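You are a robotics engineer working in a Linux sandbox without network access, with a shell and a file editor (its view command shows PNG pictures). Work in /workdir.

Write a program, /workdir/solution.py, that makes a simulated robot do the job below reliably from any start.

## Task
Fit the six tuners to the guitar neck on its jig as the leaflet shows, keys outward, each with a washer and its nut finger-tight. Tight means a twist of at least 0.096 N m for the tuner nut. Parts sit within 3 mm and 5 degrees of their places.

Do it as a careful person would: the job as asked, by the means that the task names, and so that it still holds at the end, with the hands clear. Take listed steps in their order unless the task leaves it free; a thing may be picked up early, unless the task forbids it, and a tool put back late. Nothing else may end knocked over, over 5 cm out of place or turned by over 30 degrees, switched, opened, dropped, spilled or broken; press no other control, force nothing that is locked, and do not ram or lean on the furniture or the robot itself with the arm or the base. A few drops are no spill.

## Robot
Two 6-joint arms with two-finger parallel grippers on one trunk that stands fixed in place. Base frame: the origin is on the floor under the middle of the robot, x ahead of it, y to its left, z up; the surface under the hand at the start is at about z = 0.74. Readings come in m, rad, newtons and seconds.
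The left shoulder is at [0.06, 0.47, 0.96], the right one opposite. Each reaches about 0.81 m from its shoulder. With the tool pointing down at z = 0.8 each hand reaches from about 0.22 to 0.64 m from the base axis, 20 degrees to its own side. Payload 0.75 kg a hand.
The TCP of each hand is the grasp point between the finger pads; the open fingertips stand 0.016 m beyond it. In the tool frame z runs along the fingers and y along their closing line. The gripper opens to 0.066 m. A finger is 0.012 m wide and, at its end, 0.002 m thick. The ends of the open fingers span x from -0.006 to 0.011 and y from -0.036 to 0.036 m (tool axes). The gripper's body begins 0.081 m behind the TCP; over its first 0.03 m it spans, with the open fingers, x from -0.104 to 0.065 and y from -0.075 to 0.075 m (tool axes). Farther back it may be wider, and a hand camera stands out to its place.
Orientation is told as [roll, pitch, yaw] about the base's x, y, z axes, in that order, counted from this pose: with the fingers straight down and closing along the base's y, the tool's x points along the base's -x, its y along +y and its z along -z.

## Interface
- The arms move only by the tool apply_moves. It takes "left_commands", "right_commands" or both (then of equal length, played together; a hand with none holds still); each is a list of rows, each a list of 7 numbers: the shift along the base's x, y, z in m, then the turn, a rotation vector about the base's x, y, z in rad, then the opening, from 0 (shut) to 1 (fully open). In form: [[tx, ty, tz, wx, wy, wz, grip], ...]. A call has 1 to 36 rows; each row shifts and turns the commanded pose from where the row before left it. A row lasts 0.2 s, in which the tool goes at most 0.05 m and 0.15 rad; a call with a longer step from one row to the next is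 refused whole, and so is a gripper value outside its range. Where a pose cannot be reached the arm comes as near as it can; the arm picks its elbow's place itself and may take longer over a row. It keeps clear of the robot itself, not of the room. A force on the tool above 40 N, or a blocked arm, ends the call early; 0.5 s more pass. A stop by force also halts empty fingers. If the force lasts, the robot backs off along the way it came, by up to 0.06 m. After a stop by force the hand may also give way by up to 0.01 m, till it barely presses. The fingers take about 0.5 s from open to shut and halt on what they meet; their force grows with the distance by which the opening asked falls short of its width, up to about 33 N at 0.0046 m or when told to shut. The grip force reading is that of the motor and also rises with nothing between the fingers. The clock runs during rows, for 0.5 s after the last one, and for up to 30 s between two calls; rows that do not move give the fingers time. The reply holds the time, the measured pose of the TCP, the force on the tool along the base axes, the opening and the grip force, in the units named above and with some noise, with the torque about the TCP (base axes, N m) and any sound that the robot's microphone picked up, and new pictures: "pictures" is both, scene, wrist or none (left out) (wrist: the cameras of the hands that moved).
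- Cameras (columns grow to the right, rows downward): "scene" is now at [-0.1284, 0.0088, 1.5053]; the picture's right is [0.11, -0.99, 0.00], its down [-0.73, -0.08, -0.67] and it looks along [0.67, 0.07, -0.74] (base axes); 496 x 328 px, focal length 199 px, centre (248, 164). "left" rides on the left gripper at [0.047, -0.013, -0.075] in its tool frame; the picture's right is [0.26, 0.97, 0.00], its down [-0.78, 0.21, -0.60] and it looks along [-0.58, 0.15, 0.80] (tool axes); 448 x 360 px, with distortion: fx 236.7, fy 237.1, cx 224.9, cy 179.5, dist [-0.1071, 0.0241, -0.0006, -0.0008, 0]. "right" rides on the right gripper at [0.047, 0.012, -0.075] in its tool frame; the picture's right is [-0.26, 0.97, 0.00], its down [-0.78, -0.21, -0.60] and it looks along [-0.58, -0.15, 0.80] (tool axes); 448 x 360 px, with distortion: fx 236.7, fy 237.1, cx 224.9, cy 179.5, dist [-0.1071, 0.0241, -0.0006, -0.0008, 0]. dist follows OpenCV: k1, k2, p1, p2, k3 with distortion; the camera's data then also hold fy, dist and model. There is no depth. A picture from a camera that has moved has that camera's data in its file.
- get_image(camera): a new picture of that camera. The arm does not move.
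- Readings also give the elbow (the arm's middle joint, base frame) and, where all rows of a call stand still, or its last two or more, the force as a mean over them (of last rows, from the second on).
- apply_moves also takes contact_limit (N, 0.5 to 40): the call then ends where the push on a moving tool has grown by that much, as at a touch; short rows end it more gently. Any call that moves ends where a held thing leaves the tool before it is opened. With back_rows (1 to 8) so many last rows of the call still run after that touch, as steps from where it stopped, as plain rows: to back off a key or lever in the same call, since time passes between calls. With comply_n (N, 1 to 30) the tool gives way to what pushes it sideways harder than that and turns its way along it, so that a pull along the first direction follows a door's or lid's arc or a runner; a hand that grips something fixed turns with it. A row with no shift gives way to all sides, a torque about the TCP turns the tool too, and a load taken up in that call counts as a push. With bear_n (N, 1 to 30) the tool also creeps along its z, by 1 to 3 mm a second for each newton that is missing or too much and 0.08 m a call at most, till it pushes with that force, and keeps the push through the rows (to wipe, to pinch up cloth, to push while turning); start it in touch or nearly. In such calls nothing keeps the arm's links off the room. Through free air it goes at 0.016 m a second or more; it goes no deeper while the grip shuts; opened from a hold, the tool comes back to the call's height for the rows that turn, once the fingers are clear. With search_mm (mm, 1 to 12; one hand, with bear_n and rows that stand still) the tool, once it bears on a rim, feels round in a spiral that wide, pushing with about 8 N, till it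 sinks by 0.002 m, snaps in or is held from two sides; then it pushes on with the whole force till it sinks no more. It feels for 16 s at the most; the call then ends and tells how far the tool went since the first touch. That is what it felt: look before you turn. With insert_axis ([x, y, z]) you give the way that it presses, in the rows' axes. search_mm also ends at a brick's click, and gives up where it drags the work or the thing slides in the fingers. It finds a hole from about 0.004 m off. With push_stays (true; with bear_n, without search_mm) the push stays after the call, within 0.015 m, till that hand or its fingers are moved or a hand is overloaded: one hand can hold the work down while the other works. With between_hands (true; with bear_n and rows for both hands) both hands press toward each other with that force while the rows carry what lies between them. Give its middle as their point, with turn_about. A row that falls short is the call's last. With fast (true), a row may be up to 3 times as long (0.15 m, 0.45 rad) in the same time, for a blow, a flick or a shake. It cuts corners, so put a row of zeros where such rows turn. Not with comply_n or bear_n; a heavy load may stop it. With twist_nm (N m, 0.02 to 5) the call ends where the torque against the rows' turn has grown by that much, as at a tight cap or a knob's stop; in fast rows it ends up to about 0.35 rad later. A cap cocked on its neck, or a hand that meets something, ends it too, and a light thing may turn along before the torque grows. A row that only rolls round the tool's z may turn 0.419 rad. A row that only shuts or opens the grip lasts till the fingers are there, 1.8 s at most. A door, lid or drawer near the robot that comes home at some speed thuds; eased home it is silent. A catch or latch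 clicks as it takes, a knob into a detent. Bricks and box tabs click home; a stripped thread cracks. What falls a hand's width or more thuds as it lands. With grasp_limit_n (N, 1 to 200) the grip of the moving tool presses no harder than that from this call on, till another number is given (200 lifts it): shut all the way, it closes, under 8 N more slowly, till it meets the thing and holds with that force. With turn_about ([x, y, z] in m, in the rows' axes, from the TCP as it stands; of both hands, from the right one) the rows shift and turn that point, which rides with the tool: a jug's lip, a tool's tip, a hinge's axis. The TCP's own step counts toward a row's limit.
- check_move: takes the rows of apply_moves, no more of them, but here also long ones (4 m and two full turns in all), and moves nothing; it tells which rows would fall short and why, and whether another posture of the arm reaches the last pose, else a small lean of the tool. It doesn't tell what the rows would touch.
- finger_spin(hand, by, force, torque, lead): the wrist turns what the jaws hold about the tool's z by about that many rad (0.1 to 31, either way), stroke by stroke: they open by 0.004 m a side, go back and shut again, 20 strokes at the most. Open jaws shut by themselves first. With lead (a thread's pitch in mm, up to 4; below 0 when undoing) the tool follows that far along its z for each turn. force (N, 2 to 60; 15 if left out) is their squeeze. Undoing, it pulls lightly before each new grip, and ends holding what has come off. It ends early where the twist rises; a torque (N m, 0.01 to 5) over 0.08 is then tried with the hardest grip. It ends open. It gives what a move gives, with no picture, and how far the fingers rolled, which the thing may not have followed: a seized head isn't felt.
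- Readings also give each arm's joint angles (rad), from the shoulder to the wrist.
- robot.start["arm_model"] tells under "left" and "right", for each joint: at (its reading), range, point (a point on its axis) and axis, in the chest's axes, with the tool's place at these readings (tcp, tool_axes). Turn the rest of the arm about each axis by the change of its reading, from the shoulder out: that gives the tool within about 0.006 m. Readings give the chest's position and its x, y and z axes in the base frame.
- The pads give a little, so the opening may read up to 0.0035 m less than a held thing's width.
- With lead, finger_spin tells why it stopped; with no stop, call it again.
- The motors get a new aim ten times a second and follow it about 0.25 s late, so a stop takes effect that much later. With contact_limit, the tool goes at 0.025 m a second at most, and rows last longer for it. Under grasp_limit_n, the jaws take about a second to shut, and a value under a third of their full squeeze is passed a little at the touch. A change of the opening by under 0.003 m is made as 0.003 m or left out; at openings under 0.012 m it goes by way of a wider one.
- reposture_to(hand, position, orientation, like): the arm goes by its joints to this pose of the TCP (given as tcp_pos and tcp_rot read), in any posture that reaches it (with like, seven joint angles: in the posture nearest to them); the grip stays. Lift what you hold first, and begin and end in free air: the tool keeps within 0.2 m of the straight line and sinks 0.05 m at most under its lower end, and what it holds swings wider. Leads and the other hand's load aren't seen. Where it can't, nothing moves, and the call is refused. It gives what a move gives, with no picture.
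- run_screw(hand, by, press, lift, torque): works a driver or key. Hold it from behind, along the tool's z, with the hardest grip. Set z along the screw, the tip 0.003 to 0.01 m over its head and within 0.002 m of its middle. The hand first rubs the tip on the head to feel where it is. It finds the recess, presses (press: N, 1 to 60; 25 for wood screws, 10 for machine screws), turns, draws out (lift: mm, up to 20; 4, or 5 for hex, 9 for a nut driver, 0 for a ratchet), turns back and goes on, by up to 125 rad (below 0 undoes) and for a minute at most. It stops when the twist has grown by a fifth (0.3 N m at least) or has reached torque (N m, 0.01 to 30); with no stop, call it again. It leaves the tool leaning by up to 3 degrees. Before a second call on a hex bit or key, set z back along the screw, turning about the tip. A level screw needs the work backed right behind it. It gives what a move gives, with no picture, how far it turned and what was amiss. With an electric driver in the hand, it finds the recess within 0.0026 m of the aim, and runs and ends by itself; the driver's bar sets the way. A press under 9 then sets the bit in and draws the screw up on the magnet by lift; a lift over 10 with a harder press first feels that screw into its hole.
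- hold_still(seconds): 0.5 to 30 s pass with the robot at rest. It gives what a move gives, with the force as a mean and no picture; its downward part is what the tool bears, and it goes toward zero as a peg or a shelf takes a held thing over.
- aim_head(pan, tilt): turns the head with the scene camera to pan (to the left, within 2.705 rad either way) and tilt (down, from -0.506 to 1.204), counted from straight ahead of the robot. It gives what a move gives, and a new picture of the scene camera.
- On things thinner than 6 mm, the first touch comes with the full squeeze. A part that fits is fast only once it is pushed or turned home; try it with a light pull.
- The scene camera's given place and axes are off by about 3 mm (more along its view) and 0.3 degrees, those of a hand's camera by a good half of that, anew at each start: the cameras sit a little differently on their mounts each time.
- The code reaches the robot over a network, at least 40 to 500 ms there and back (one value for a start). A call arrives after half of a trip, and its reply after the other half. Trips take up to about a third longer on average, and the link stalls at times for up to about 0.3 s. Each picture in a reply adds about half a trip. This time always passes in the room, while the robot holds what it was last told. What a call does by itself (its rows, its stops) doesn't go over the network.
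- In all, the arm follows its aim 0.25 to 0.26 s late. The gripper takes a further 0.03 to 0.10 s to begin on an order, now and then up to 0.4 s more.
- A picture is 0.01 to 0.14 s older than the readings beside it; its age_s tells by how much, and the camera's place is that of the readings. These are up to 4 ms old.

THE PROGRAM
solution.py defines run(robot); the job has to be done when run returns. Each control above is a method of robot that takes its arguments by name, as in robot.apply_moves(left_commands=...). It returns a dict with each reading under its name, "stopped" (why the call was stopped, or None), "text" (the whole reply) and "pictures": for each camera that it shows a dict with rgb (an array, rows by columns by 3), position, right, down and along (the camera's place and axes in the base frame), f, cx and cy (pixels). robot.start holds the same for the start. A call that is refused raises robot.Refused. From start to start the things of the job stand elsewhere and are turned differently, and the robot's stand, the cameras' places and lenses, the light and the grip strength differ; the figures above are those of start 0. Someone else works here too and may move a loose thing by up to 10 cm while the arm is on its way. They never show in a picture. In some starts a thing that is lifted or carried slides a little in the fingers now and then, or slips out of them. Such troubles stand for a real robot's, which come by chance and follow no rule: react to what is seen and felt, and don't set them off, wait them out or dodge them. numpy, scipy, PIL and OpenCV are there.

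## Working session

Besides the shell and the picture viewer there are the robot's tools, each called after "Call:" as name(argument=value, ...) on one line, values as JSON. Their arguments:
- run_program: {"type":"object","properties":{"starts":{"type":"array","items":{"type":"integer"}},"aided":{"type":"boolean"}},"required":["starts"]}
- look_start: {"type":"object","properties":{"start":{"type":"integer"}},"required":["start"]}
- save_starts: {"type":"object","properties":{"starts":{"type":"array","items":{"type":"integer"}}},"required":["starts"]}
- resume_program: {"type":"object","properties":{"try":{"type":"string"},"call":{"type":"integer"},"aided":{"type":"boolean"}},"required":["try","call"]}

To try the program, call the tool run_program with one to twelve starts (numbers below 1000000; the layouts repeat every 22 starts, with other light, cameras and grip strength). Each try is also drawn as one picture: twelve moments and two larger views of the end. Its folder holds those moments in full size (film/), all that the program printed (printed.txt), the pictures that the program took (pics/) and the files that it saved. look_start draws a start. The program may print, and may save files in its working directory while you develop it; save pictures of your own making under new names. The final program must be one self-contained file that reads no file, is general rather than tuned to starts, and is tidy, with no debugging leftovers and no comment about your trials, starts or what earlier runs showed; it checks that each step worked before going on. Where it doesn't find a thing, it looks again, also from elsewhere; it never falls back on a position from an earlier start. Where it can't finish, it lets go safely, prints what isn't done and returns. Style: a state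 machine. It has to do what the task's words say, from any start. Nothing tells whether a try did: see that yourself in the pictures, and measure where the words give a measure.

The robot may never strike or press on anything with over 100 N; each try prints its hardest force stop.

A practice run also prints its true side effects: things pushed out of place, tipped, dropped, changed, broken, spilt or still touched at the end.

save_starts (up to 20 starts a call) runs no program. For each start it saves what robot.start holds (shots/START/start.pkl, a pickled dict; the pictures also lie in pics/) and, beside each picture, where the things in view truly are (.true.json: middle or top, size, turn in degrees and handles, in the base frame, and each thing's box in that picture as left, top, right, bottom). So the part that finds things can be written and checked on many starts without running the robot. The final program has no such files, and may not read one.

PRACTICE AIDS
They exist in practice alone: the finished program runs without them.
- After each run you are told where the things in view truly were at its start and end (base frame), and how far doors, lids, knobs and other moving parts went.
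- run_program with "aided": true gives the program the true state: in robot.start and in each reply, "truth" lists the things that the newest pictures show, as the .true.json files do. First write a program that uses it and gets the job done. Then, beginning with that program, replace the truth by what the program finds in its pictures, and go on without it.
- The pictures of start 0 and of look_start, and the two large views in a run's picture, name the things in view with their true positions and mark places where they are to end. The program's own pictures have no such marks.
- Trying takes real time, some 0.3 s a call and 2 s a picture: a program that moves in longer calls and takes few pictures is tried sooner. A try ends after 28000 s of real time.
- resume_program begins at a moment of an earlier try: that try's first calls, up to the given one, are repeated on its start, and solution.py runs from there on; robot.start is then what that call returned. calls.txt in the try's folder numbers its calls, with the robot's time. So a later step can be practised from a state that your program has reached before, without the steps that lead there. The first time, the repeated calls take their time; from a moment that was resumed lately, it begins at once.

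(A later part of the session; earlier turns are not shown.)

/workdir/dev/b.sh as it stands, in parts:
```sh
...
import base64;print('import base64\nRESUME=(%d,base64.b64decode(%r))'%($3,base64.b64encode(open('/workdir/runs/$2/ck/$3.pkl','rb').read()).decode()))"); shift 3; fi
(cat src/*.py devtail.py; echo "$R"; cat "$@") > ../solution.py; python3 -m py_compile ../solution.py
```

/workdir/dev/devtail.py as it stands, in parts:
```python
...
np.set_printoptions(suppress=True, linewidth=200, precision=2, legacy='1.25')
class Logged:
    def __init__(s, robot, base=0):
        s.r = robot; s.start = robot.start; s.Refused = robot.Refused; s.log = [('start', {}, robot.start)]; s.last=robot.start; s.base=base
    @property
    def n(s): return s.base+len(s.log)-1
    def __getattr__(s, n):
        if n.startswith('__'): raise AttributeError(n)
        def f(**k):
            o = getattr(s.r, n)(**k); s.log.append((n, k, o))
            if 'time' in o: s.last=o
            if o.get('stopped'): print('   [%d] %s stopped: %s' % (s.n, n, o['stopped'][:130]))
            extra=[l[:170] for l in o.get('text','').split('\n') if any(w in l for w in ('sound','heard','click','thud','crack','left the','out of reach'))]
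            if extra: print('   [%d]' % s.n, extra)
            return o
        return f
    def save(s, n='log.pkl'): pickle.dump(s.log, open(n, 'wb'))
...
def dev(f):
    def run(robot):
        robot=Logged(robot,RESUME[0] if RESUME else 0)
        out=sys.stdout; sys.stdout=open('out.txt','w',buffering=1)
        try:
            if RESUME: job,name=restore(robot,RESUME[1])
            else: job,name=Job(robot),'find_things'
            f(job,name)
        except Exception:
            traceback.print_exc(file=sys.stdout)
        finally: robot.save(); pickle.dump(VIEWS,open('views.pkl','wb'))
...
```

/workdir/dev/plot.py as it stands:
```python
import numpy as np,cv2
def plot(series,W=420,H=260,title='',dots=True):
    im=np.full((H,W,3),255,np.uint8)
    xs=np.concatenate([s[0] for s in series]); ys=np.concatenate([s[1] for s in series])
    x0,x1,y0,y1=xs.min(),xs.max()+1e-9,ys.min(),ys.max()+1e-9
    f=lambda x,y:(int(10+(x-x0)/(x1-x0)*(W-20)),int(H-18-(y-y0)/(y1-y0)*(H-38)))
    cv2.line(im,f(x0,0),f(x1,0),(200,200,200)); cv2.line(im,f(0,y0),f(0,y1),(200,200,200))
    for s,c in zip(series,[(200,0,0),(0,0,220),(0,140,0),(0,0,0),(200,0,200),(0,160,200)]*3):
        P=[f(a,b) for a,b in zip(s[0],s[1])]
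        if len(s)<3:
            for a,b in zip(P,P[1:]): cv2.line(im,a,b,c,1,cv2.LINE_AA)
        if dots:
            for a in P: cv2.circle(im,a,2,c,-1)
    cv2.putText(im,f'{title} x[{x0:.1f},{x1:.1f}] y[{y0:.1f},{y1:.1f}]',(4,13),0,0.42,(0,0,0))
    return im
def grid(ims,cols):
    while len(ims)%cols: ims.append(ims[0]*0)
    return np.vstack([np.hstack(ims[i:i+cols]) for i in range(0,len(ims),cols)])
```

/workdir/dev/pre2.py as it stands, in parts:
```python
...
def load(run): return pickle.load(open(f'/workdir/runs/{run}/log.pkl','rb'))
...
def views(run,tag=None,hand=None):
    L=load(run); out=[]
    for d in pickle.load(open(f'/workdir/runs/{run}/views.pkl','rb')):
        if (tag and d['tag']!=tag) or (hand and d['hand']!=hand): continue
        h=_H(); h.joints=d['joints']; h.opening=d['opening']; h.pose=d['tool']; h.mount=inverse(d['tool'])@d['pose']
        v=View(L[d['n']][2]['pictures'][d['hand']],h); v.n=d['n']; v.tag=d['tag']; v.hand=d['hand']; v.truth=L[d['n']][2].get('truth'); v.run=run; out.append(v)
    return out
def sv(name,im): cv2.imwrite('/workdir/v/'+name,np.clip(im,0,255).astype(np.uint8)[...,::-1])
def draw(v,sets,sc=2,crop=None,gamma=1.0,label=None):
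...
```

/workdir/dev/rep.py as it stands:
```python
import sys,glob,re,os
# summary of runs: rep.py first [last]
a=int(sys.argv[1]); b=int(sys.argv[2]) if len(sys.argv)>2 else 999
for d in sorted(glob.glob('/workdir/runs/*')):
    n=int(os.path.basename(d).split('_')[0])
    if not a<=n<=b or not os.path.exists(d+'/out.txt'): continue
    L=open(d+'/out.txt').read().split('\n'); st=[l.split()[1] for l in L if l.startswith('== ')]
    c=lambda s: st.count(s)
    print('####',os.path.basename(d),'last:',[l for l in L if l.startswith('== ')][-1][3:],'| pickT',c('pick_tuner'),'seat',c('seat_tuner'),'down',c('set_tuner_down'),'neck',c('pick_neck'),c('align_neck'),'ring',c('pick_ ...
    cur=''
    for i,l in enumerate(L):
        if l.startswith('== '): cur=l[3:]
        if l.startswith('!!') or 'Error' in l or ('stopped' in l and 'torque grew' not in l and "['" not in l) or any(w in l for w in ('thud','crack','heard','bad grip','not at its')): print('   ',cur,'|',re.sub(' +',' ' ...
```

```bash
cd /workdir/dev; python3 - <<'E'
import re
s=open('devtail.py').read()
s=s.replace("""        def f(**k):
            o = getattr(s.r, n)(**k)""","""        def f(**k):
            if len(s.log)>CAP[0] or s.stops>CAP[1]: raise KeyboardInterrupt('cap')
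            o = getattr(s.r, n)(**k)""")
s=s.replace("s.base=base\n","s.base=base; s.stops=0\n")
s=s.replace("""            if o.get('stopped'): print(""","""            if o.get('stopped') and 'torque' not in o['stopped']: s.stops+=1
            if o.get('stopped'): print(""")
s=s.replace("class Logged:","CAP=[2200,25]\nclass Logged:")
s=s.replace("except Exception:\n            traceback","except BaseException:\n            traceback")
open('devtail.py','w').write(s)
s=open('rep.py').read()
s=s.replace("""    cur=''
""","""    cur=''; out=[]
""").replace("""print('   ',cur,'|',re.sub(' +',' ',l)[:170])""","""out.append(('   '+cur+' | '+re.sub(' +',' ',l))[:150])
    print('\\n'.join(out[:int(os.environ.get('N',6))])+(' ...+%d'%(len(out)-int(os.environ.get('N',6))) if len(out)>int(os.environ.get('N',6)) else '')) if out else 0""")
open('rep.py','w').write(s)
E
N=3 python3 rep.py 43 43; nproc; free -g; df -h /workdir | tail -1
```

```text
#### 043_start0 last: finish [855] | pickT 7 seat 8 down 1 neck 0 0 ring 0 chkW 0 plans 0 chkN 0 strokes 0
   seat_tuner [147] | !! TROUBLE Trouble a tuner does not go into its pocket [278]
   seat_tuner [292] |  [297] apply_moves stopped: stopped in row 2 (right hand): the force on the tool passed its limit at 41 N (the readings are from
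   seat_tuner [292] |  [308] apply_moves stopped: stopped in row 1 (right hand): the force on the tool passed its limit at 40 N (the readings are from ...+8
#### 043_start1 last: finish [1382] | pickT 7 seat 6 down 0 neck 1 1 ring 8 chkW 6 plans 5 chkN 22 strokes 96
   pick_tuner [183] | tuner not at its place
   turn_nut [812] |  [813] apply_moves stopped: stopped in row 4 (left hand): the held thing left the tool; the commanded pose is now the measured one
   turn_nut [812] | !! TROUBLE Lost a part slipped out of the fingers [813] ...+6
#### 043_start10 last: finish [1370] | pickT 7 seat 17 down 0 neck 0 0 ring 0 chkW 0 plans 0 chkN 0 strokes 0
   seat_tuner [52] | !! TROUBLE Trouble a tuner does not go into its pocket [124]
   seat_tuner [138] |  [142] apply_moves stopped: stopped in row 2 (left hand): the force on the tool passed its limit at 49 N (the readings are from 
   seat_tuner [138] |  [152] apply_moves stopped: stopped in row 1 (left hand): the force on the tool passed its limit at 40 N (the readings are from  ...+30
#### 043_start11 last: carry_neck [12359] | pickT 6 seat 8 down 0 neck 100 215 ring 0 chkW 0 plans 0 chkN 0 strokes 0
   align_neck [542] |  [565] apply_moves stopped: stopped in row 1 (left hand): the force on the tool passed its limit at 46 N (the readings are from 
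   lower_neck [568] |  [577] apply_moves stopped: stopped in row 1 (left hand): the force on the tool passed its limit at 45 N (the readings are from 
   align_neck [597] |  [613] apply_moves stopped: stopped in row 1 (left hand): the force on the tool passed its limit at 50 N (the readings are from  ...+614
#### 043_start13 last: finish [1127] | pickT 4 seat 9 down 0 neck 0 0 ring 0 chkW 0 plans 0 chkN 0 strokes 0
   seat_tuner [82] | !! TROUBLE Trouble a tuner does not go into its pocket [277]
   seat_tuner [506] |  [507] apply_moves stopped: stopped in row 6 (left hand): the held thing left the tool; the commanded pose is now the measured o
   seat_tuner [506] | !! TROUBLE Lost a part slipped out of the fingers [507] ...+94
#### 043_start2 last: finish [2415] | pickT 30 seat 27 down 3 neck 0 0 ring 0 chkW 0 plans 0 chkN 0 strokes 0
   seat_tuner [50] | !! TROUBLE Trouble a tuner does not go into its pocket [125]
   seat_tuner [144] |  [147] apply_moves stopped: stopped in row 2 (left hand): the force on the tool passed its limit at 41 N (the readings are from 
   seat_tuner [144] |  [151] apply_moves stopped: stopped in row 2 (left hand): the force on the tool passed its limit at 40 N (the readings are from  ...+49
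#### 043_start3 last: finish [946] | pickT 6 seat 7 down 0 neck 1 5 ring 0 chkW 0 plans 0 chkN 0 strokes 0
   align_neck [771] |  [806] apply_moves stopped: stopped in row 1 (left hand): the force on the tool passed its limit at 43 N (the readings are from 
   align_neck [837] | !! TROUBLE Lost a part slipped out of the fingers [879]
   find_neck [883] |  [884] ['heard: thud'] ...+3
#### 043_start4 last: finish [678] | pickT 6 seat 7 down 0 neck 0 0 ring 0 chkW 0 plans 0 chkN 0 strokes 0
   seat_tuner [143] | !! TROUBLE Trouble a tuner does not go into its pocket [213]
   seat_tuner [231] |  [241] apply_moves stopped: stopped in row 1 (right hand): the force on the tool passed its limit at 40 N (the readings are from
   seat_tuner [231] |  [248] apply_moves stopped: stopped in row 1 (right hand): the force on the tool passed its limit at 40 N (the readings are from ...+23
#### 043_start5 last: finish [2873] | pickT 46 seat 9 down 0 neck 0 0 ring 0 chkW 0 plans 0 chkN 0 strokes 0
   pick_tuner [38] | tuner not at its place
   seat_tuner [56] | !! TROUBLE Trouble a tuner does not go into its pocket [164]
   pick_tuner [168] | tuner not at its place ...+82
#### 043_start6 last: finish [331] | pickT 7 seat 6 down 1 neck 1 1 ring 4 chkW 0 plans 0 chkN 0 strokes 0
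   pick_ring [298] | !! TROUBLE Trouble a washer is not where it was seen [300]
   pick_ring [307] | !! TROUBLE Trouble a washer is not where it was seen [309]
   pick_ring [316] | !! TROUBLE Trouble a washer is not where it was seen [318] ...+1
#### 043_start8 last: search_tuners [14572] | pickT 1427 seat 5 down 2 neck 0 0 ring 0 chkW 0 plans 0 chkN 0 strokes 0
   pick_tuner [482] | tuner not at its place
   pick_tuner [490] | tuner not at its place
   pick_tuner [498] | tuner not at its place ...+1417
#### 043_start9 last: finish [1070] | pickT 6 seat 7 down 0 neck 0 0 ring 0 chkW 0 plans 0 chkN 0 strokes 0
   seat_tuner [121] | !! TROUBLE Trouble a tuner does not go into its pocket [200]
   seat_tuner [216] |  [227] apply_moves stopped: stopped in row 1 (right hand): the force on the tool passed its limit at 40 N (the readings are from
   seat_tuner [216] |  [235] apply_moves stopped: stopped in row 1 (right hand): the force on the tool passed its limit at 46 N (the readings are from ...+218
2
               total        used        free      shared  buff/cache   available
Mem:               3           0           3           0           0           3
Swap:              0           0           0
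/dev/vda        252G  6.7G   75G   9% /
```

```bash
cd /workdir/runs; for s in 0 10; do echo "### $s"; sed -E 's/([0-9]\.[0-9]{3})[0-9]+/\1/g; s/  +/ /g; s/\[ /[/g' 043_start$s/out.txt | awk '/TROUBLE/{print; exit} {print}' | cut -c1-190 | tail -60; done
```

```text
### 0
== find_things [0]
scores 0.795 0.938 0.892 0.698
== calibrate_arms [3]
left 4 fingers 0.964
right 6 fingers 1.0
plate [549.96 -87.63 756. ] -0.395 0.654
== survey [28]
relocate 1.0 [-7.02 -5.05 -1.32] -1.564
relocate 0.98 [0.38 -5.31 0.27] -3.473
board [618.98 -325.05 752. ] -91.564 neck [393.17 -69.08 755. ] 1.526
== search_tuners [32]
[(712.0, -254.0, -33), (476.0, -284.0, -22), (397.0, -289.0, 53), (507.0, -468.0, -175), (511.0, -197.0, -108), (564.0, -451.0, -58)]
== choose_tuner [60]
plan right [511.44 -197.19] lean 30 az 240 cost 1.71 seat 0 spot None
== pick_tuner [60]
near 92 0.78 [-0.45 0.01 -0.01]
== seat_tuner [69]
in hand 63 0.88 [0.09 -0.09 -0.04] [-0.07 0.06 -0.02]
 try 0 turns 0 True height -3.6 [-0.12 -0.32 -0.51]
== check_tuner [109]
truth [(0, [0.752, 0.795])]
sits 92 0.8 0.67
== next_step [111]
== choose_tuner [111]
plan right [507.03 -467.68] lean 22 az 240 cost 1.23 seat 2 spot None
== pick_tuner [111]
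near 93 0.75 [0.14 0.3 -0.14]
== seat_tuner [121]
in hand 80 0.93 [0.4 0.19 -2.41] [-1.09 0.55 -0.62]
 try 0 turns 0 True height -4.0 [-0.64 -0.48 -0.15]
== check_tuner [137]
truth [(0, [0.752, 0.795])]
sits 112 0.9 0.75
== next_step [139]
== choose_tuner [139]
plan right [397.28 -288.06] lean -24 az 240 cost 1.21 seat 1 spot None
== pick_tuner [139]
near 86 0.68 [-0.06 -0.45 0.11]
== seat_tuner [147]
in hand 64 0.6 [0.18 0.54 0.07] [0.37 -0.18 -0.66]
 try 0 turns 0 True height 0.1 [0.5 0.28 0.1 ]
in hand 76 0.72 [0.01 0.25 0.09] [0.53 -0.19 -0.12]
 try 1 turns 1 True height 1.4 [0.36 0.37 0.53]
in hand 82 0.77 [0.06 0.22 0.09] [0.42 -0.16 -0.08]
 try 2 turns 0 True height -1.0 [0.42 0.34 0.28]
in hand 86 0.82 [0.19 0.25 0.12] [0.44 -0.39 -1.03]
 try 3 turns 2 False height -0.5 [0.64 0.63 0.44]
in hand 88 0.83 [0.01 0.16 0.05] [0.25 0. -0.29]
 try 4 turns 0 True height -0.8 [0.54 0.69 0.73]
!! TROUBLE Trouble a tuner does not go into its pocket [278]
### 10
== find_things [0]
scores 0.761 0.911 0.787 0.766
== calibrate_arms [3]
left 5 fingers 0.982
right 4 fingers 0.892
plate [390.3 115.61 756. ] 0.003 0.735
== survey [28]
relocate 1.0 [-4.19 -1.06 -1.03] 2.742
relocate 0.94 [-13.28 -1.07 0.78] -2.247
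board [550.58 -117.56 752. ] -63.257 neck [235.54 169.51 755. ] 2.752
== search_tuners [32]
[(496.0, 89.0, -103), (247.0, -228.0, 123), (233.0, -152.0, 47), (355.0, -160.0, 106), (341.0, -224.0, 46), (396.0, -63.0, 134)]
== choose_tuner [40]
plan left [496.39 88.72] lean 12 az 270 cost 0.88 seat 0 spot None
== pick_tuner [40]
near 71 0.7 [-0.28 0.07 -0.02]
== seat_tuner [52]
in hand 41 0.68 [-0.15 -0.02 -0.02] [0.16 0.15 0.58]
 try 0 turns 0 True height 0.1 [0.2 -0.2 -0.02]
in hand 39 0.65 [0.02 0.01 -0.01] [0.11 0.24 -0.04]
 try 1 turns 1 True height -0.2 [0.28 -0.11 -0.13]
in hand 41 0.68 [-0.01 0.02 -0.02] [0.07 0.11 -0.09]
 try 2 turns 0 True height -0.8 [0.21 -0.25 -0.02]
in hand 40 0.67 [-0.12 -0.04 -0.02] [-0.03 0.14 0.17]
 try 3 turns 0 True height -0.9 [0.12 -0.05 -0.15]
in hand 37 0.62 [-0.07 -0.11 -0.03] [-0.24 0.14 -0.12]
 try 4 turns 0 True height -0.2 [0.2 -0.01 -0.13]
!! TROUBLE Trouble a tuner does not go into its pocket [124]
```

```bash
cd /workdir/runs; for s in 2 4 5 9 13; do echo "### $s"; sed -E 's/([0-9]\.[0-9]{3})[0-9]+/\1/g; s/  +/ /g; s/\[ /[/g' 043_start$s/out.txt | awk '/TROUBLE/{print; exit} {print}' | grep -E "^plan|try|in hand|^plate|truth|fingers|== seat" | cut -c1-150 | tail -22; done
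```

```text
### 2
left 6 fingers 0.964
right 4 fingers 0.821
plate [436.77 114.64 756. ] -0.049 0.701
plan left [307.15 -79.68] lean -12 az 100 cost 1.05 seat 0 spot None
== seat_tuner [50]
in hand 62 0.64 [-0.03 0.02 -0.03] [-0.25 0.08 -0.92]
 try 0 turns 1 True height 0.5 [0.81 0.02 0.21]
in hand 60 0.62 [-0.05 -0.06 -0.05] [-0.13 0.11 -0.02]
 try 1 turns 0 True height 0.1 [0.26 0.31 0.65]
in hand 60 0.62 [-0.11 0.04 -0.06] [-0.02 0.06 -0.1 ]
 try 2 turns 0 True height 0.5 [0.38 0.16 0.19]
in hand 60 0.62 [0.02 0.02 -0.05] [-0.05 0.05 0.05]
 try 3 turns 0 True height -0.2 [0.36 0.36 0.29]
in hand 73 0.8 [-0.13 1.3 -0.92] [1.4 0.07 1.32]
 try 4 turns 1 True height -1.2 [0.33 0.19 0.34]
### 4
plan right [448.58 -219.71] lean 12 az 260 cost 0.71 seat 0 spot None
== seat_tuner [68]
in hand 52 0.83 [0.01 -0.02 -0.01] [-0.03 0.01 0.28]
 try 0 turns 1 True height -2.7 [-0.33 -0.44 -0.33]
truth [(0, [0.752, 0.795])]
plan right [456.49 -391.4 ] lean 12 az 260 cost 0.63 seat 2 spot None
== seat_tuner [98]
in hand 50 0.82 [-0.16 0.22 -0.03] [0.19 0.53 -0.14]
 try 0 turns 0 True height -3.2 [-0.23 -0.46 -0.14]
truth [(0, [0.752, 0.795])]
plan right [582.09 -398.3 ] lean -12 az 260 cost 0.61 seat 1 spot None
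== seat_tuner [143]
in hand 65 0.79 [-0.09 0.3 -0.04] [0.12 0.39 -1.55]
 try 0 turns 1 True height 0.7 [-0.06 0.42 -0.1 ]
in hand 64 0.78 [-0.1 0.04 -0.03] [0.14 0.19 0.44]
 try 1 turns 0 True height 0.5 [-0.08 0.39 -0.07]
in hand 68 0.83 [-0. -0.09 -0.03] [-0.14 -0. 0.19]
 try 2 turns 0 True height 0.4 [-0.05 0.48 -0.28]
in hand 67 0.82 [-0.02 -0.07 -0.03] [-0.05 0.05 0.2 ]
 try 3 turns 0 True height 0.3 [-0.13 0.52 -0.06]
in hand 65 0.78 [-0.04 -0.14 -0.04] [-0.28 0.06 0.37]
 try 4 turns 1 True height 0.5 [0.14 0.36 -0.28]
### 5
left 5 fingers 1.0
right 5 fingers 1.0
plate [451.52 -81.02 756. ] 0.637 0.619
plan right [290.27 -191.01] lean 12 az 260 cost 0.77 seat 0 spot None
plan right [423.42 -472.77] lean 12 az 260 cost 0.77 seat 0 spot None
== seat_tuner [56]
in hand 56 0.85 [-0.05 0.15 -0.04] [0.1 0.82 -0.35]
 try 0 turns 0 True height -0.3 [-0.09 -0.44 -0.13]
in hand 53 0.8 [0. 0.01 -0. ] [-0.06 -0.02 0.32]
 try 1 turns 1 True height -0.7 [-0.23 -0.33 -0.34]
in hand 54 0.82 [0.08 -0.16 0. ] [-0.17 -0.13 0.97]
 try 2 turns 1 True height -0.4 [-0.04 -0.07 -0.42]
in hand 53 0.8 [-0.08 -0.1 -0.01] [-0.06 0.01 0.75]
 try 3 turns 0 True height -0.6 [-0.18 0.03 -0.32]
in hand 53 0.8 [-0.02 -0.09 -0. ] [-0.12 -0.08 0.33]
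 try 4 turns 1 True height -0.6 [-0.34 -0.18 -0.31]
### 9
left 6 fingers 0.946
right 5 fingers 0.928
plate [441.32 -83.81 756. ] -0.237 0.693
plan right [399.64 -424.79] lean 12 az 260 cost 0.74 seat 0 spot None
== seat_tuner [76]
in hand 51 0.78 [-0.04 0.02 -0.03] [-0.02 0.59 0.17]
 try 0 turns 0 True height 0.5 [0.15 0.01 0.17]
in hand 53 0.82 [-0.01 -0.03 -0.01] [-0.06 0.22 0.12]
 try 1 turns 1 True height -2.6 [-0.07 0.39 0.07]
truth [(0, [0.752, 0.795])]
plan right [304.54 -220.33] lean 12 az 260 cost 0.7 seat 2 spot None
== seat_tuner [121]
in hand 43 0.73 [-0.08 0.06 -0.02] [-0.27 0.29 0.31]
 try 0 turns 0 True height 0.3 [0.05 -0.27 -0.19]
in hand 47 0.8 [-0.07 -0.07 -0.01] [-0.15 0.02 0.19]
 try 1 turns 1 True height 0.0 [-0.13 -0.1 -0.22]
in hand 48 0.8 [0.29 -0.01 0.02] [-0.13 -0.26 0.09]
 try 2 turns 0 True height -0.3 [0.09 -0.25 0.11]
in hand 50 0.83 [0.02 -0.05 0.01] [0.01 -0.14 0.05]
 try 3 turns 0 True height 0.2 [-0.09 -0.05 -0.28]
in hand 49 0.83 [-0.13 -0.08 -0.01] [-0.04 0.05 0.15]
 try 4 turns 0 True height -0.1 [-0.23 -0.27 -0.05]
### 13
left 5 fingers 0.839
right 6 fingers 0.928
plate [545.52 17.56 756. ] 0.274 0.770
plan left [451.16 129.6 ] lean 22 az 130 cost 1.62 seat 0 spot None
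== seat_tuner [82]
in hand 64 0.89 [0.08 -0.05 -0.02] [-0. -0.12 0.13]
 try 0 turns 0 True height -0.3 [0.39 -0.04 0.26]
in hand 67 0.89 [0.17 -0.11 0. ] [-0.07 0.14 0.02]
 try 1 turns 0 False height -0.3 [0.54 0.2 0.39]
in hand 68 0.91 [-0. -0.06 -0.01] [-0. 0.23 -0.4 ]
 try 2 turns 0 False height -0.3 [0.54 0.02 0.23]
in hand 69 0.91 [0.08 -0.02 0.01] [0.03 -0.02 -0.51]
 try 3 turns 1 False height -0.3 [0.41 -0.01 0.12]
in hand 69 0.9 [-0.16 0.01 -0.01] [-0.01 0.09 -0.63]
 try 4 turns 1 True height -0.8 [0.34 0.21 0.23]
```

```bash
cd /workdir/dev; python3 - <<'E'
from pre2 import *
L=load('043_start10'); 
for e in L[52:60]:
    print(e[0], [ (t['name'],t) for t in e[2].get('truth',[]) if t['name']=='tuner'][:1])
E
```

```text
get_image [('tuner', {'name': 'tuner', 'centre': [0.496, 0.075, 0.762], 'size': [0.022, 0.049, 0.043], 'yaw': -12.0, 'tilt': 0, 'foot_top_z': [0.74, 0.783]})]
apply_moves [('tuner', {'name': 'tuner', 'centre': [0.433, 0.153, 0.785], 'size': [0.022, 0.049, 0.043], 'yaw': 90.0, 'tilt': 1, 'foot_top_z': [0.763, 0.807]})]
get_image [('tuner', {'name': 'tuner', 'centre': [0.433, 0.153, 0.785], 'size': [0.022, 0.049, 0.043], 'yaw': 90.0, 'tilt': 1, 'foot_top_z': [0.763, 0.807]})]
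apply_moves [('tuner', {'name': 'tuner', 'centre': [0.433, 0.154, 0.78], 'size': [0.022, 0.049, 0.043], 'yaw': 90.0, 'tilt': 1, 'foot_top_z': [0.758, 0.801]})]
apply_moves [('tuner', {'name': 'tuner', 'centre': [0.433, 0.153, 0.778], 'size': [0.022, 0.049, 0.043], 'yaw': 90.0, 'tilt': 2, 'foot_top_z': [0.756, 0.8]})]
apply_moves [('tuner', {'name': 'tuner', 'centre': [0.434, 0.153, 0.779], 'size': [0.022, 0.049, 0.043], 'yaw': 90.0, 'tilt': 2, 'foot_top_z': [0.757, 0.801]})]
apply_moves [('tuner', {'name': 'tuner', 'centre': [0.434, 0.152, 0.779], 'size': [0.022, 0.049, 0.043], 'yaw': 90.0, 'tilt': 2, 'foot_top_z': [0.757, 0.801]})]
apply_moves [('tuner', {'name': 'tuner', 'centre': [0.434, 0.152, 0.779], 'size': [0.022, 0.049, 0.043], 'yaw': 90.0, 'tilt': 2, 'foot_top_z': [0.757, 0.801]})]
```

```bash
cd /workdir/runs; f(){ sed -E 's/([0-9]\.[0-9]{3})[0-9]+/\1/g; s/  +/ /g; s/\[ /[/g' 043_start$1/out.txt; }; for s in 3 11; do echo "### $s"; f $s | grep -E "^truth|^sits" | head -16 | paste - - | cut -c1-120; f $s | awk '/== find_neck/{p=1} p{print} /stopped/{if(p)exit}' | cut -c1-170 | head -48; done
```

```text
### 3
truth [(0, [0.752, 0.795])]	sits 94 0.8 0.76
truth [(0, [0.752, 0.795])]	sits 88 0.76 0.63
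truth [(13, [0.752, 0.805])]	sits 25 0.2 0.39
truth [(10, [0.753, 0.801])]	sits 74 0.59 0.53
truth [(0, [0.752, 0.795])]	sits 94 0.8 0.66
truth [(0, [0.752, 0.795])]	sits 92 0.72 0.71
truth [(0, [0.752, 0.795])]	sits 103 0.82 0.67
== find_neck [586]
relocate 1.0 [-0.52 -0.06 -0.07] 0.057
== pick_neck [588]
neck grip [0] [330. 259.31 764. ]
 neck 1.0 [-150.65 50.93 -23.22] [0.21 -0.46 3.46] vs guess [-0.04 0.09 -0.22] op 60.0 [1.2, -0.4, 4.0]
 neck 1.0 [-152.1 50.86 -23.29] [0.09 -0.66 3.5 ] vs guess [-1.48 0.02 -0.29] op 46.7 [-4.4, 2.7, 3.1]
== carry_neck [598]
 neck 1.0 [-153.78 52.4 -14.07] [0.32 -0.09 3.4 ] vs guess [-0.16 -0.42 0.74] op 46.7 [0.9, -1.0, -12.5]
plate 0.643 [0.13 0.11 0.25] [-0.05 0. 0.03]
== align_neck [604]
 neck 0.96 [-0.5 -1.44 48.53] [-0.48 0.47 0.12] vs guess [0.35 -0.44 -0.99] op 46.7 [-12.9, 7.7, -4.1]
 neck 0.91 [0.16 -0.39 37.66] [-0.81 -0.15 0.15] vs guess [-0.14 -0.39 0.06] op 46.7 [0.2, -0.8, -1.4]
 neck 0.91 [0.84 -0.12 35.21] [-1.55 0.02 0.07] vs guess [-0.08 0.07 3.56] op 46.7 [0.2, -0.3, -1.0]
 neck 0.9 [1.64 2.42 35.5 ] [-3.24 0.75 0.26] vs guess [1.28 1.08 10.58] op 46.6 [9.4, -6.4, -6.4]
== lower_neck [628]
lag 0.0
 neck 0.91 [-0.61 -1.18 35.31] [-3.34 0.51 0.12] vs guess [-1.26 -1.3 -0.34] op 46.6 [7.5, -4.2, -5.6]
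lag -0.3
 neck 0.91 [2.88 0.9 35.6 ] [-3.68 0.2 0.3 ] vs guess [1.43 1.14 0.11] op 46.6 [4.4, -2.9, -2.7]
lag -0.2
 neck 0.89 [1.19 0.94 35.81] [-3.85 0.31 0.26] vs guess [-1.1 -0.45 1.11] op 46.6 [13.5, -6.3, -4.8]
lag 0.9
 neck 0.91 [2.54 0.93 35.34] [-3.77 0.02 0.55] vs guess [0.21 -0.02 -0.65] op 46.6 [12.1, -4.4, -1.3]
lag 0.2
 neck 0.93 [2.54 0.86 35.37] [-3.69 0.07 0.55] vs guess [0.02 -0.06 0.01] op 46.6 [11.3, -4.6, 0.2]
lag 0.2
 neck 0.9 [2.07 0.84 35.53] [-3.77 -0.11 0.49] vs guess [-0.14 -0.02 -0.21] op 46.6 [13.9, -4.7, -2.1]
lag 0.0
 neck 0.9 [1.89 0.81 35.54] [-3.63 -0.11 0.47] vs guess [0.52 -0.02 -0.01] op 46.6 [12.3, -3.7, 0.6]
lag 0.0
 neck 0.89 [1.46 0.78 35.71] [-3.67 -0.63 0.41] vs guess [-0.3 -0.34 -0.44] op 46.6 [13.2, -3.9, 1.0]
lag -0.4
 neck 0.91 [1.2 0.84 35.52] [-3.69 -0.66 0.35] vs guess [-0.58 0.16 -0.47] op 46.6 [12.8, -3.6, 3.1]
lag -0.9
 neck 0.92 [0.77 0.8 34.67] [-3.85 0.78 0.19] vs guess [-0.51 0.34 -0.44] op 46.2 [11.3, -3.2, 4.8]
lag -1.3
 neck 0.9 [1.15 0.74 34.66] [-3.77 1.21 0.21] vs guess [-0.29 0.04 0.17] op 46.1 [9.6, -0.6, 7.4]
lag -1.2
 neck 0.92 [1.09 0.68 34.51] [-3.65 1.44 0.29] vs guess [-0.06 -0.06 -0.06] op 46.1 [6.5, 0.2, 8.4]
lag -1.2
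 neck 0.88 [1.01 0.67 34.34] [-3.72 1.28 0.25] vs guess [0.02 -0. -0.17] op 46.1 [3.8, 2.5, 9.2]
lag -1.4
 neck 0.91 [1.08 0.6 34.07] [-3.86 1.65 0.23] vs guess [-0.32 -0.07 0.12] op 46.1 [7.9, 0.5, 10.5]
== align_neck [657]
 neck 0.82 [-17.31 -4.66 42.51] [-3.73 3.63 -1.49] vs guess [-3.79 0.03 5.02] op 46.1 [2.0, -0.7, -10.9]
 neck 0.93 [-0.6 -0.87 41.47] [-0.35 0.33 0.15] vs guess [0.4 0.42 -0.8 ] op 46.0 [2.1, -0.5, -11.9]
 neck 0.89 [0.99 0.87 38.37] [-1.13 -0.57 0.09] vs guess [0.51 0.49 0.53] op 46.0 [-8.0, 4.3, -4.9]
 neck 0.92 [-1.26 0.45 38. ] [-2.74 -1.53 0.1 ] vs guess [-1.08 -0.38 7.21] op 46.0 [8.1, -4.7, -6.5]
### 11
truth [(0, [0.752, 0.795])]	sits 86 0.8 0.6
truth [(0, [0.752, 0.795])]	sits 78 0.66 0.61
truth [(0, [0.752, 0.795])]	sits 91 0.72 0.61
truth [(0, [0.752, 0.795])]	sits 108 0.85 0.74
truth [(11, [0.747, 0.799])]	sits 61 0.52 0.61
truth [(11, [0.747, 0.799])]	sits 66 0.55 0.5
truth [(12, [0.748, 0.802])]	sits 28 0.2 0.2
truth [(0, [0.752, 0.795])]	sits 87 0.67 0.56
== find_neck [318]
relocate 0.88 [-0.41 -0.17 0.97] 0.225
== pick_neck [320]
neck grip [0] [253.85 109.58 764. ]
 neck 0.86 [-177.72 -100.22 -22.23] [0.23 0.06 -7.76] vs guess [-0.11 -0.02 0.77] op 60.0 [2.6, -0.8, 2.7]
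 neck 0.86 [-177.02 -100.12 -22.25] [0.15 0.12 -7.78] vs guess [0.59 0.07 0.75] op 46.2 [1.2, -0.9, 4.3]
== carry_neck [328]
 neck 0.8 [-178.35 -97.48 -16.6 ] [0.52 0.51 -7.71] vs guess [-0.55 0.09 1.39] op 46.2 [3.0, -5.7, -12.0]
plate 0.640 [0.25 0.08 0.92] [0.04 0.01 0.05]
== align_neck [334]
 neck 0.92 [-8.52 -4.37 33.86] [4.07 -0.05 -0.77] vs guess [-1.18 -0.24 -21.66] op 45.9 [-11.2, 6.1, -4.1]
 neck 0.95 [5.9 2.07 40.83] [0.23 -0.19 0.77] vs guess [-0.16 -0.38 -0.11] op 45.9 [4.6, -3.1, -3.8]
 neck 0.89 [-2.94 -1.4 41.94] [0.81 0.56 -0.27] vs guess [0.08 -0.06 0.93] op 45.9 [6.9, -4.2, -8.0]
 neck 0.92 [1.41 0.34 41.97] [-0.76 -0.11 0.17] vs guess [0.67 0.07 -1.03] op 45.9 [8.7, -5.9, -7.1]
 neck 0.93 [-0.24 1.18 39.33] [0.51 -0.09 0.23] vs guess [-1.02 -0.29 0.76] op 45.9 [0.1, 1.1, -11.3]
 neck 0.93 [1.14 -0.2 37.87] [-0.58 -0.97 0.12] vs guess [0.43 0.28 -1.03] op 45.9 [7.0, -4.0, -7.1]
 neck 0.96 [0.7 0.23 34.46] [-1.03 -0.67 -0.02] vs guess [0.11 0.23 3.08] op 45.9 [-7.2, 3.9, -5.7]
 neck 0.93 [0.89 0.13 37.66] [-3.59 -1.08 0.13] vs guess [0.55 0.13 10.95] op 45.9 [7.6, -5.6, -6.3]
== lower_neck [363]
lag 0.0
 neck 0.92 [0.53 0.16 36.45] [-3.92 -1.5 0.2 ] vs guess [0.2 0.13 0.43] op 45.9 [6.6, -2.7, -4.7]
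lag 0.4
 neck 0.92 [0.18 -0.68 36.17] [-4.06 -1.45 0.19] vs guess [0.05 0.01 -0.97] op 45.9 [5.0, -2.4, 3.4]
lag -0.5
 neck 0.93 [0.22 -0.69 36.4 ] [-3.99 -1.25 0.19] vs guess [-0.07 0.13 0.43] op 45.6 [-10.3, 6.2, 2.2]
lag -0.1
 neck 0.92 [0.61 -0.7 36.5 ] [-3.93 -1. 0.19] vs guess [0.12 0.04 -0.09] op 45.6 [-11.0, 6.0, 3.5]
lag -0.2
 neck 0.94 [1.71 -1.36 36.53] [-4.04 -0.05 0.09] vs guess [0.35 -0.3 -0.66] op 45.6 [3.4, -2.9, 6.6]
lag -0.9
 neck 0.94 [1.58 -1.33 36.46] [-4.02 0.04 0.12] vs guess [-0.23 -0.07 -0.06] op 45.3 [6.0, -6.3, 1.0]
lag -0.9
 neck 0.93 [1.65 -1.29 36.6 ] [-4.02 0.08 0.11] vs guess [0.21 0.03 -0.35] op 45.3 [6.3, -6.2, 2.3]
lag -1.3
 neck 0.95 [1.48 -1.32 36.47] [-3.95 0.05 0.09] vs guess [-0.04 -0.14 -0.62] op 45.3 [7.5, -7.3, 1.3]
lag -1.9
 neck 0.94 [1.33 -1.29 36.52] [-3.95 0.05 0.04] vs guess [0.12 -0.06 -0.33] op 45.3 [6.4, -6.3, 2.9]
lag -2.2
 neck 0.94 [1.14 -1.15 36.51] [-4.1 -0.2 0.05] vs guess [0.06 0.04 -0.76] op 45.3 [7.3, -6.8, 1.6]
lag -3.0
 neck 0.94 [0.81 -1.1 36.38] [-4.07 -1. 0.11] vs guess [0.61 0.07 -0.93] op 45.3 [7.1, -7.3, 5.8]
lag -3.9
 neck 0.94 [0.76 -1.01 36.35] [-4.01 -1.06 0.07] vs guess [1.02 -0.1 -0.25] op 45.0 [5.5, -5.6, 7.9]
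lag -4.1
 neck 0.94 [0.92 -0.98 36.61] [-3.83 -1.01 0.05] vs guess [-0.05 -0.03 0.53] op 44.7 [3.6, -4.7, 10.6]
lag -3.6
 neck 0.94 [1.09 -0.9 36.37] [-4. 0.13 0.03] vs guess [0. -0.1 -0.19] op 44.7 [4.3, -4.3, 10.7]
== align_neck [392]
```

```bash
cd /workdir/runs; f(){ sed -E 's/([0-9]\.[0-9]{3})[0-9]+/\1/g; s/  +/ /g; s/\[ /[/g' 043_start$1/out.txt; }; f 6 | awk '/== check_neck/{p=1} p{print}' | cut -c1-170 | head -18; echo; f 1 | awk '/== choose_ring \[7/{p=1} p{print} /TROUBLE/{if(p)exit}' | cut -c1-200 | grep -v "^== " | tail -32; echo; f 8 | grep -n -E "^plan|not at|^\[\(" | sed -n 1,16p | cut -c1-170
```

```text
== check_neck [294]
 neck 0.71 [-0.14 1.18 1.43] [-0.22 -0.46 0.18] vs guess [-0.41 0.69 -15.05] op 61.8 [0.1, 0.5, -5.6]
[{'name': 'guitar neck', 'centre': [0.392, 0.347, 0.778], 'size': [0.633, 0.082, 0.028], 'yaw': -90.0, 'tilt': 0, 'foot_top_z': [0.764, 0.791]}] [(0, [0.752, 0.795]), (0,
== next_step [295]
== choose_ring [295]
relocate 1.0 [0.59 0.58 -1.94] -0.062
== plan_ring [298]
plan washer 0 right [522.11 -75.52] lean -41.0 yaws -18 59.999 cost 4.89
== pick_ring [298]
near 26 0.43 [-0.77 0.38 -0.13] [1.62 0.99 0.36]
!! TROUBLE Trouble a washer is not where it was seen [300]
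== recover [300]
== next_step [304]
== choose_ring [304]
relocate 0.99 [-0.74 -0.92 -3.03] 0.034
== plan_ring [307]
plan washer 0 right [521.34 -76.42] lean -41.0 yaws -18 59.999 cost 4.88
== pick_ring [307]


12:[(486.0, -260.0, -44), (569.0, -284.0, -2), (705.0, -182.0, -136), (684.0, -77.0, 39), (562.0, 4.0, -61), (332.0, -128.0, 16)]
14:plan left [331.66 -127.82] lean 22 az 110 cost 1.85 seat 0 spot None
27:plan right [485.73 -260.34] lean 30 az 80 cost 2.94 seat 1 spot None
44:plan right [569.17 -284.26] lean 30 az 250 cost 1.91 seat 2 spot None
55:plan right [562.11 4.11] lean -36 az 100 cost 1.18 seat 3 spot (array([330. , -62.5]), 3.3)
59:plan left [330.65 -60.42] lean 12 az 250 cost 0.76 seat 3 spot None
70:plan right [705.06 -182.17] lean -44 az 180 cost 1.45 seat 4 spot (array([570. , -237.5]), 3.6)
74:plan right [570.66 -236.65] lean 22 az 250 cost 1.29 seat 4 spot None
87:plan right [683.75 -76.62] lean -51 az 0 cost 2.57 seat 5 spot (array([570. , -237.5]), 3.5)
89:tuner not at its place
91:[(683.0, -76.0, 40)]
93:plan right [683.45 -76.48] lean -51 az 0 cost 2.56 seat 5 spot (array([570. , -237.5]), 3.5)
95:tuner not at its place
97:[(684.0, -77.0, 40)]
99:plan right [683.57 -76.85] lean -51 az 0 cost 2.54 seat 5 spot (array([570. , -237.5]), 3.5)
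101:tuner not at its place
```

```bash
cd /workdir/dev; python3 - <<'E'
from pre2 import *
V=[v for v in views('043_start6') if v.tag in('pick_ring','choose_ring')][:4]
print([ (t['name'],t['centre'],t['tilt']) for t in V[0].truth if 'wash' in t['name'] or 'board' in t['name']])
ims=[draw(v,[],1,None,0.8) for v in V]
sv('t.png',grid(ims,2))
E
```

```text
[('fibre washer', [0.455, -0.08, 0.761], 0), ('fibre washer', [0.489, -0.079, 0.761], 0), ('fibre washer', [0.523, -0.078, 0.761], 0), ('fibre washer', [0.456, -0.114, 0.761], 0), ('fibre washer', [0.49, -0.113, 0.761], 0), ('fibre washer', [0.524, -0.112, 0.761], 0)]
```

View /workdir/v/t.png

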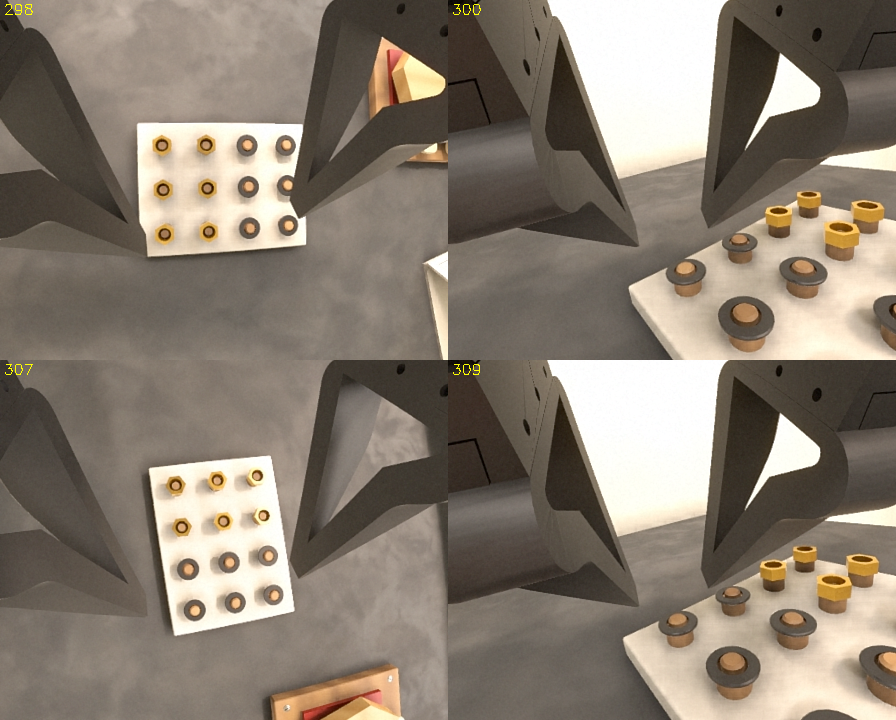

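```bash
cd /workdir/runs; f(){ sed -E 's/([0-9]\.[0-9]{3})[0-9]+/\1/g; s/  +/ /g; s/\[ /[/g' 043_start$1/out.txt; }; f 1 | grep -E -B7 "TROUBLE" | cut -c1-170 | grep -v "^== "; f 1 | grep -E "^plan nut|^strokes|^nut|down to" | cut -c1-170 | head -40
```

```text
 posts 88 0.59 [0.45 0.73 0.05]
nut 61 0.91 [-0.36 -0.04 34.62] [-0.16 0.12 34.76] expected 34.0 [([0.518, 0.004, 0.783], 0)]
top 34.03 yaw 345 True 3 [-1.17 0.71 0.29] op 13.8
 [813] apply_moves stopped: stopped in row 4 (left hand): the held thing left the tool; the commanded pose is now the measured one
 [813] ['stopped in row 4 (left hand): the held thing left the tool; the commanded pose is now the measured one']
!! TROUBLE Lost a part slipped out of the fingers [813]
--
 posts 41 0.71 [0.05 0.32 -0.18]
nut 62 0.95 [-0.07 0.09 34.47] [-0.18 0.36 2.11] expected 34.0 [([0.518, 0.004, 0.783], 0)]
top 34.03 yaw 348 True 6 [-1.86 -0.01 0.53] op 13.5
 [828] apply_moves stopped: stopped in row 4 (left hand): the held thing left the tool; the commanded pose is now the measured one
 [828] ['stopped in row 4 (left hand): the held thing left the tool; the commanded pose is now the measured one']
!! TROUBLE Lost a part slipped out of the fingers [828]
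--
 posts 75 0.47 [-0.32 1.34 0.26]
nut 55 0.83 [-0.05 -0.24 33.88] [-0.13 0.49 27.57] expected 34.3 [([0.518, -0.034, 0.783], 0)]
top 34.35 yaw 45 True 4 [-1.7 -0.78 -1.18] op 13.5
 [1321] apply_moves stopped: stopped in row 4 (right hand): the held thing left the tool; the commanded pose is now the measured one
 [1321] ['stopped in row 4 (right hand): the held thing left the tool; the commanded pose is now the measured one']
!! TROUBLE Lost a part slipped out of the fingers [1321]
--
 posts 87 0.54 [-0.21 0.76 0.34]
nut 59 0.89 [-0.14 -0.14 34.11] [-0.02 0.66 -29.85] expected 34.1 [([0.518, -0.034, 0.783], 0)]
top 34.11 yaw 47 True 3 [0.11 0.66 -0.72] op 13.5
 [1378] apply_moves stopped: stopped in row 3 (right hand): the held thing left the tool; the commanded pose is now the measured one
 [1378] ['stopped in row 3 (right hand): the held thing left the tool; the commanded pose is now the measured one']
!! TROUBLE Lost a part slipped out of the fingers [1378]
plan nut 0 right [594.21 -249.35] lean 29.999 yaws -180 250.000 cost 2.05
 down to -0.2 [-0.3 -0.54 0.23] op 13.5
strokes left lean -28.0 from 280.0 span 70.0 cost 1.44
nut 58 0.89 [-0.93 0.46 41.24] [0.55 -0.12 2.11] expected 40.2 [([0.518, 0.004, 0.789], 0)]
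nut 61 0.91 [-0.36 -0.04 34.62] [-0.16 0.12 34.76] expected 34.0 [([0.518, 0.004, 0.783], 0)]
strokes left lean -28.0 from 280.0 span 70.0 cost 1.44
nut 62 0.95 [-0.07 0.09 34.47] [-0.18 0.36 2.11] expected 34.0 [([0.518, 0.004, 0.783], 0)]
strokes left lean -28.0 from 280.0 span 70.0 cost 1.44
nut 61 0.94 [-0.07 0.09 34.3 ] [0.41 0.24 0.61] expected 34.0 [([0.518, 0.004, 0.783], 0)]
nut 56 0.84 [-0.17 -0.15 34.37] [0.06 0.14 -29.93] expected 33.9 [([0.518, 0.004, 0.783], 0)]
plan nut 2 right [593.78 -284.29] lean 22.0 yaws 180 200.0 cost 1.49
 down to -1.4 [0.52 0.22 1.45] op 13.8
strokes right lean -22.0 from 10.0 span 70.0 cost 1.36
nut 67 0.93 [-0.19 -0.14 40.58] [0.1 -0.03 2.7 ] expected 40.2 [([0.518, -0.034, 0.789], 0)]
nut 54 0.82 [0.07 -0.23 34.24] [-0.26 0.4 19.61] expected 34.1 [([0.518, -0.034, 0.783], 0)]
nut 61 0.92 [-0.08 -0.13 34.47] [-0.37 -0.12 -33.27] expected 34.0 [([0.518, -0.034, 0.783], 0)]
nut 57 0.86 [0.05 -0.28 34.43] [-0.15 -0.12 16.9 ] expected 33.9 [([0.518, -0.034, 0.783], 0)]
nut 56 0.86 [-0.19 -0.4 34.93] [-0.2 0.35 -27.2 ] expected 33.8 [([0.518, -0.034, 0.783], 0)]
nut 60 0.9 [-0.35 -0.16 34.78] [0.07 0.3 23.62] expected 33.8 [([0.518, -0.034, 0.783], 0)]
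nut 57 0.88 [0.04 -0.58 34.89] [-0.04 0.22 28.56] expected 33.7 [([0.518, -0.034, 0.783], 0)]
nut 59 0.91 [0.02 -0.14 34.33] [-0.16 -0.12 36.35] expected 34.8 [([0.518, -0.034, 0.783], 0)]
nut 57 0.86 [-0.16 -0.28 34.59] [-0.31 0.12 -20.54] expected 34.7 [([0.518, -0.034, 0.783], 0)]
nut 58 0.91 [-0.01 -0.11 34.16] [0.3 0.75 -19.52] expected 34.6 [([0.518, -0.034, 0.783], 0)]
nut 63 0.95 [-0.2 -0.02 34.3 ] [-0.08 0.14 23.8 ] expected 34.5 [([0.518, -0.034, 0.783], 0)]
nut 57 0.86 [-0.08 -0.37 34.25] [-0.32 0.09 -30.69] expected 34.4 [([0.518, -0.034, 0.783], 0)]
nut 55 0.83 [-0.05 -0.24 33.88] [-0.13 0.49 27.57] expected 34.3 [([0.518, -0.034, 0.783], 0)]
strokes right lean -22.0 from 10.0 span 70.0 cost 1.36
nut 55 0.85 [-0.02 -0.27 34.18] [-0.48 -0.32 1.4 ] expected 34.3 [([0.518, -0.034, 0.783], 0)]
nut 54 0.83 [0.05 -0.21 33.93] [0.02 0.55 27.48] expected 34.3 [([0.518, -0.034, 0.783], 0)]
nut 58 0.88 [-0.15 -0.19 34.34] [-0.07 0.32 27.42] expected 34.2 [([0.518, -0.034, 0.783], 0)]
nut 59 0.89 [-0.14 -0.14 34.11] [-0.02 0.66 -29.85] expected 34.1 [([0.518, -0.034, 0.783], 0)]
```

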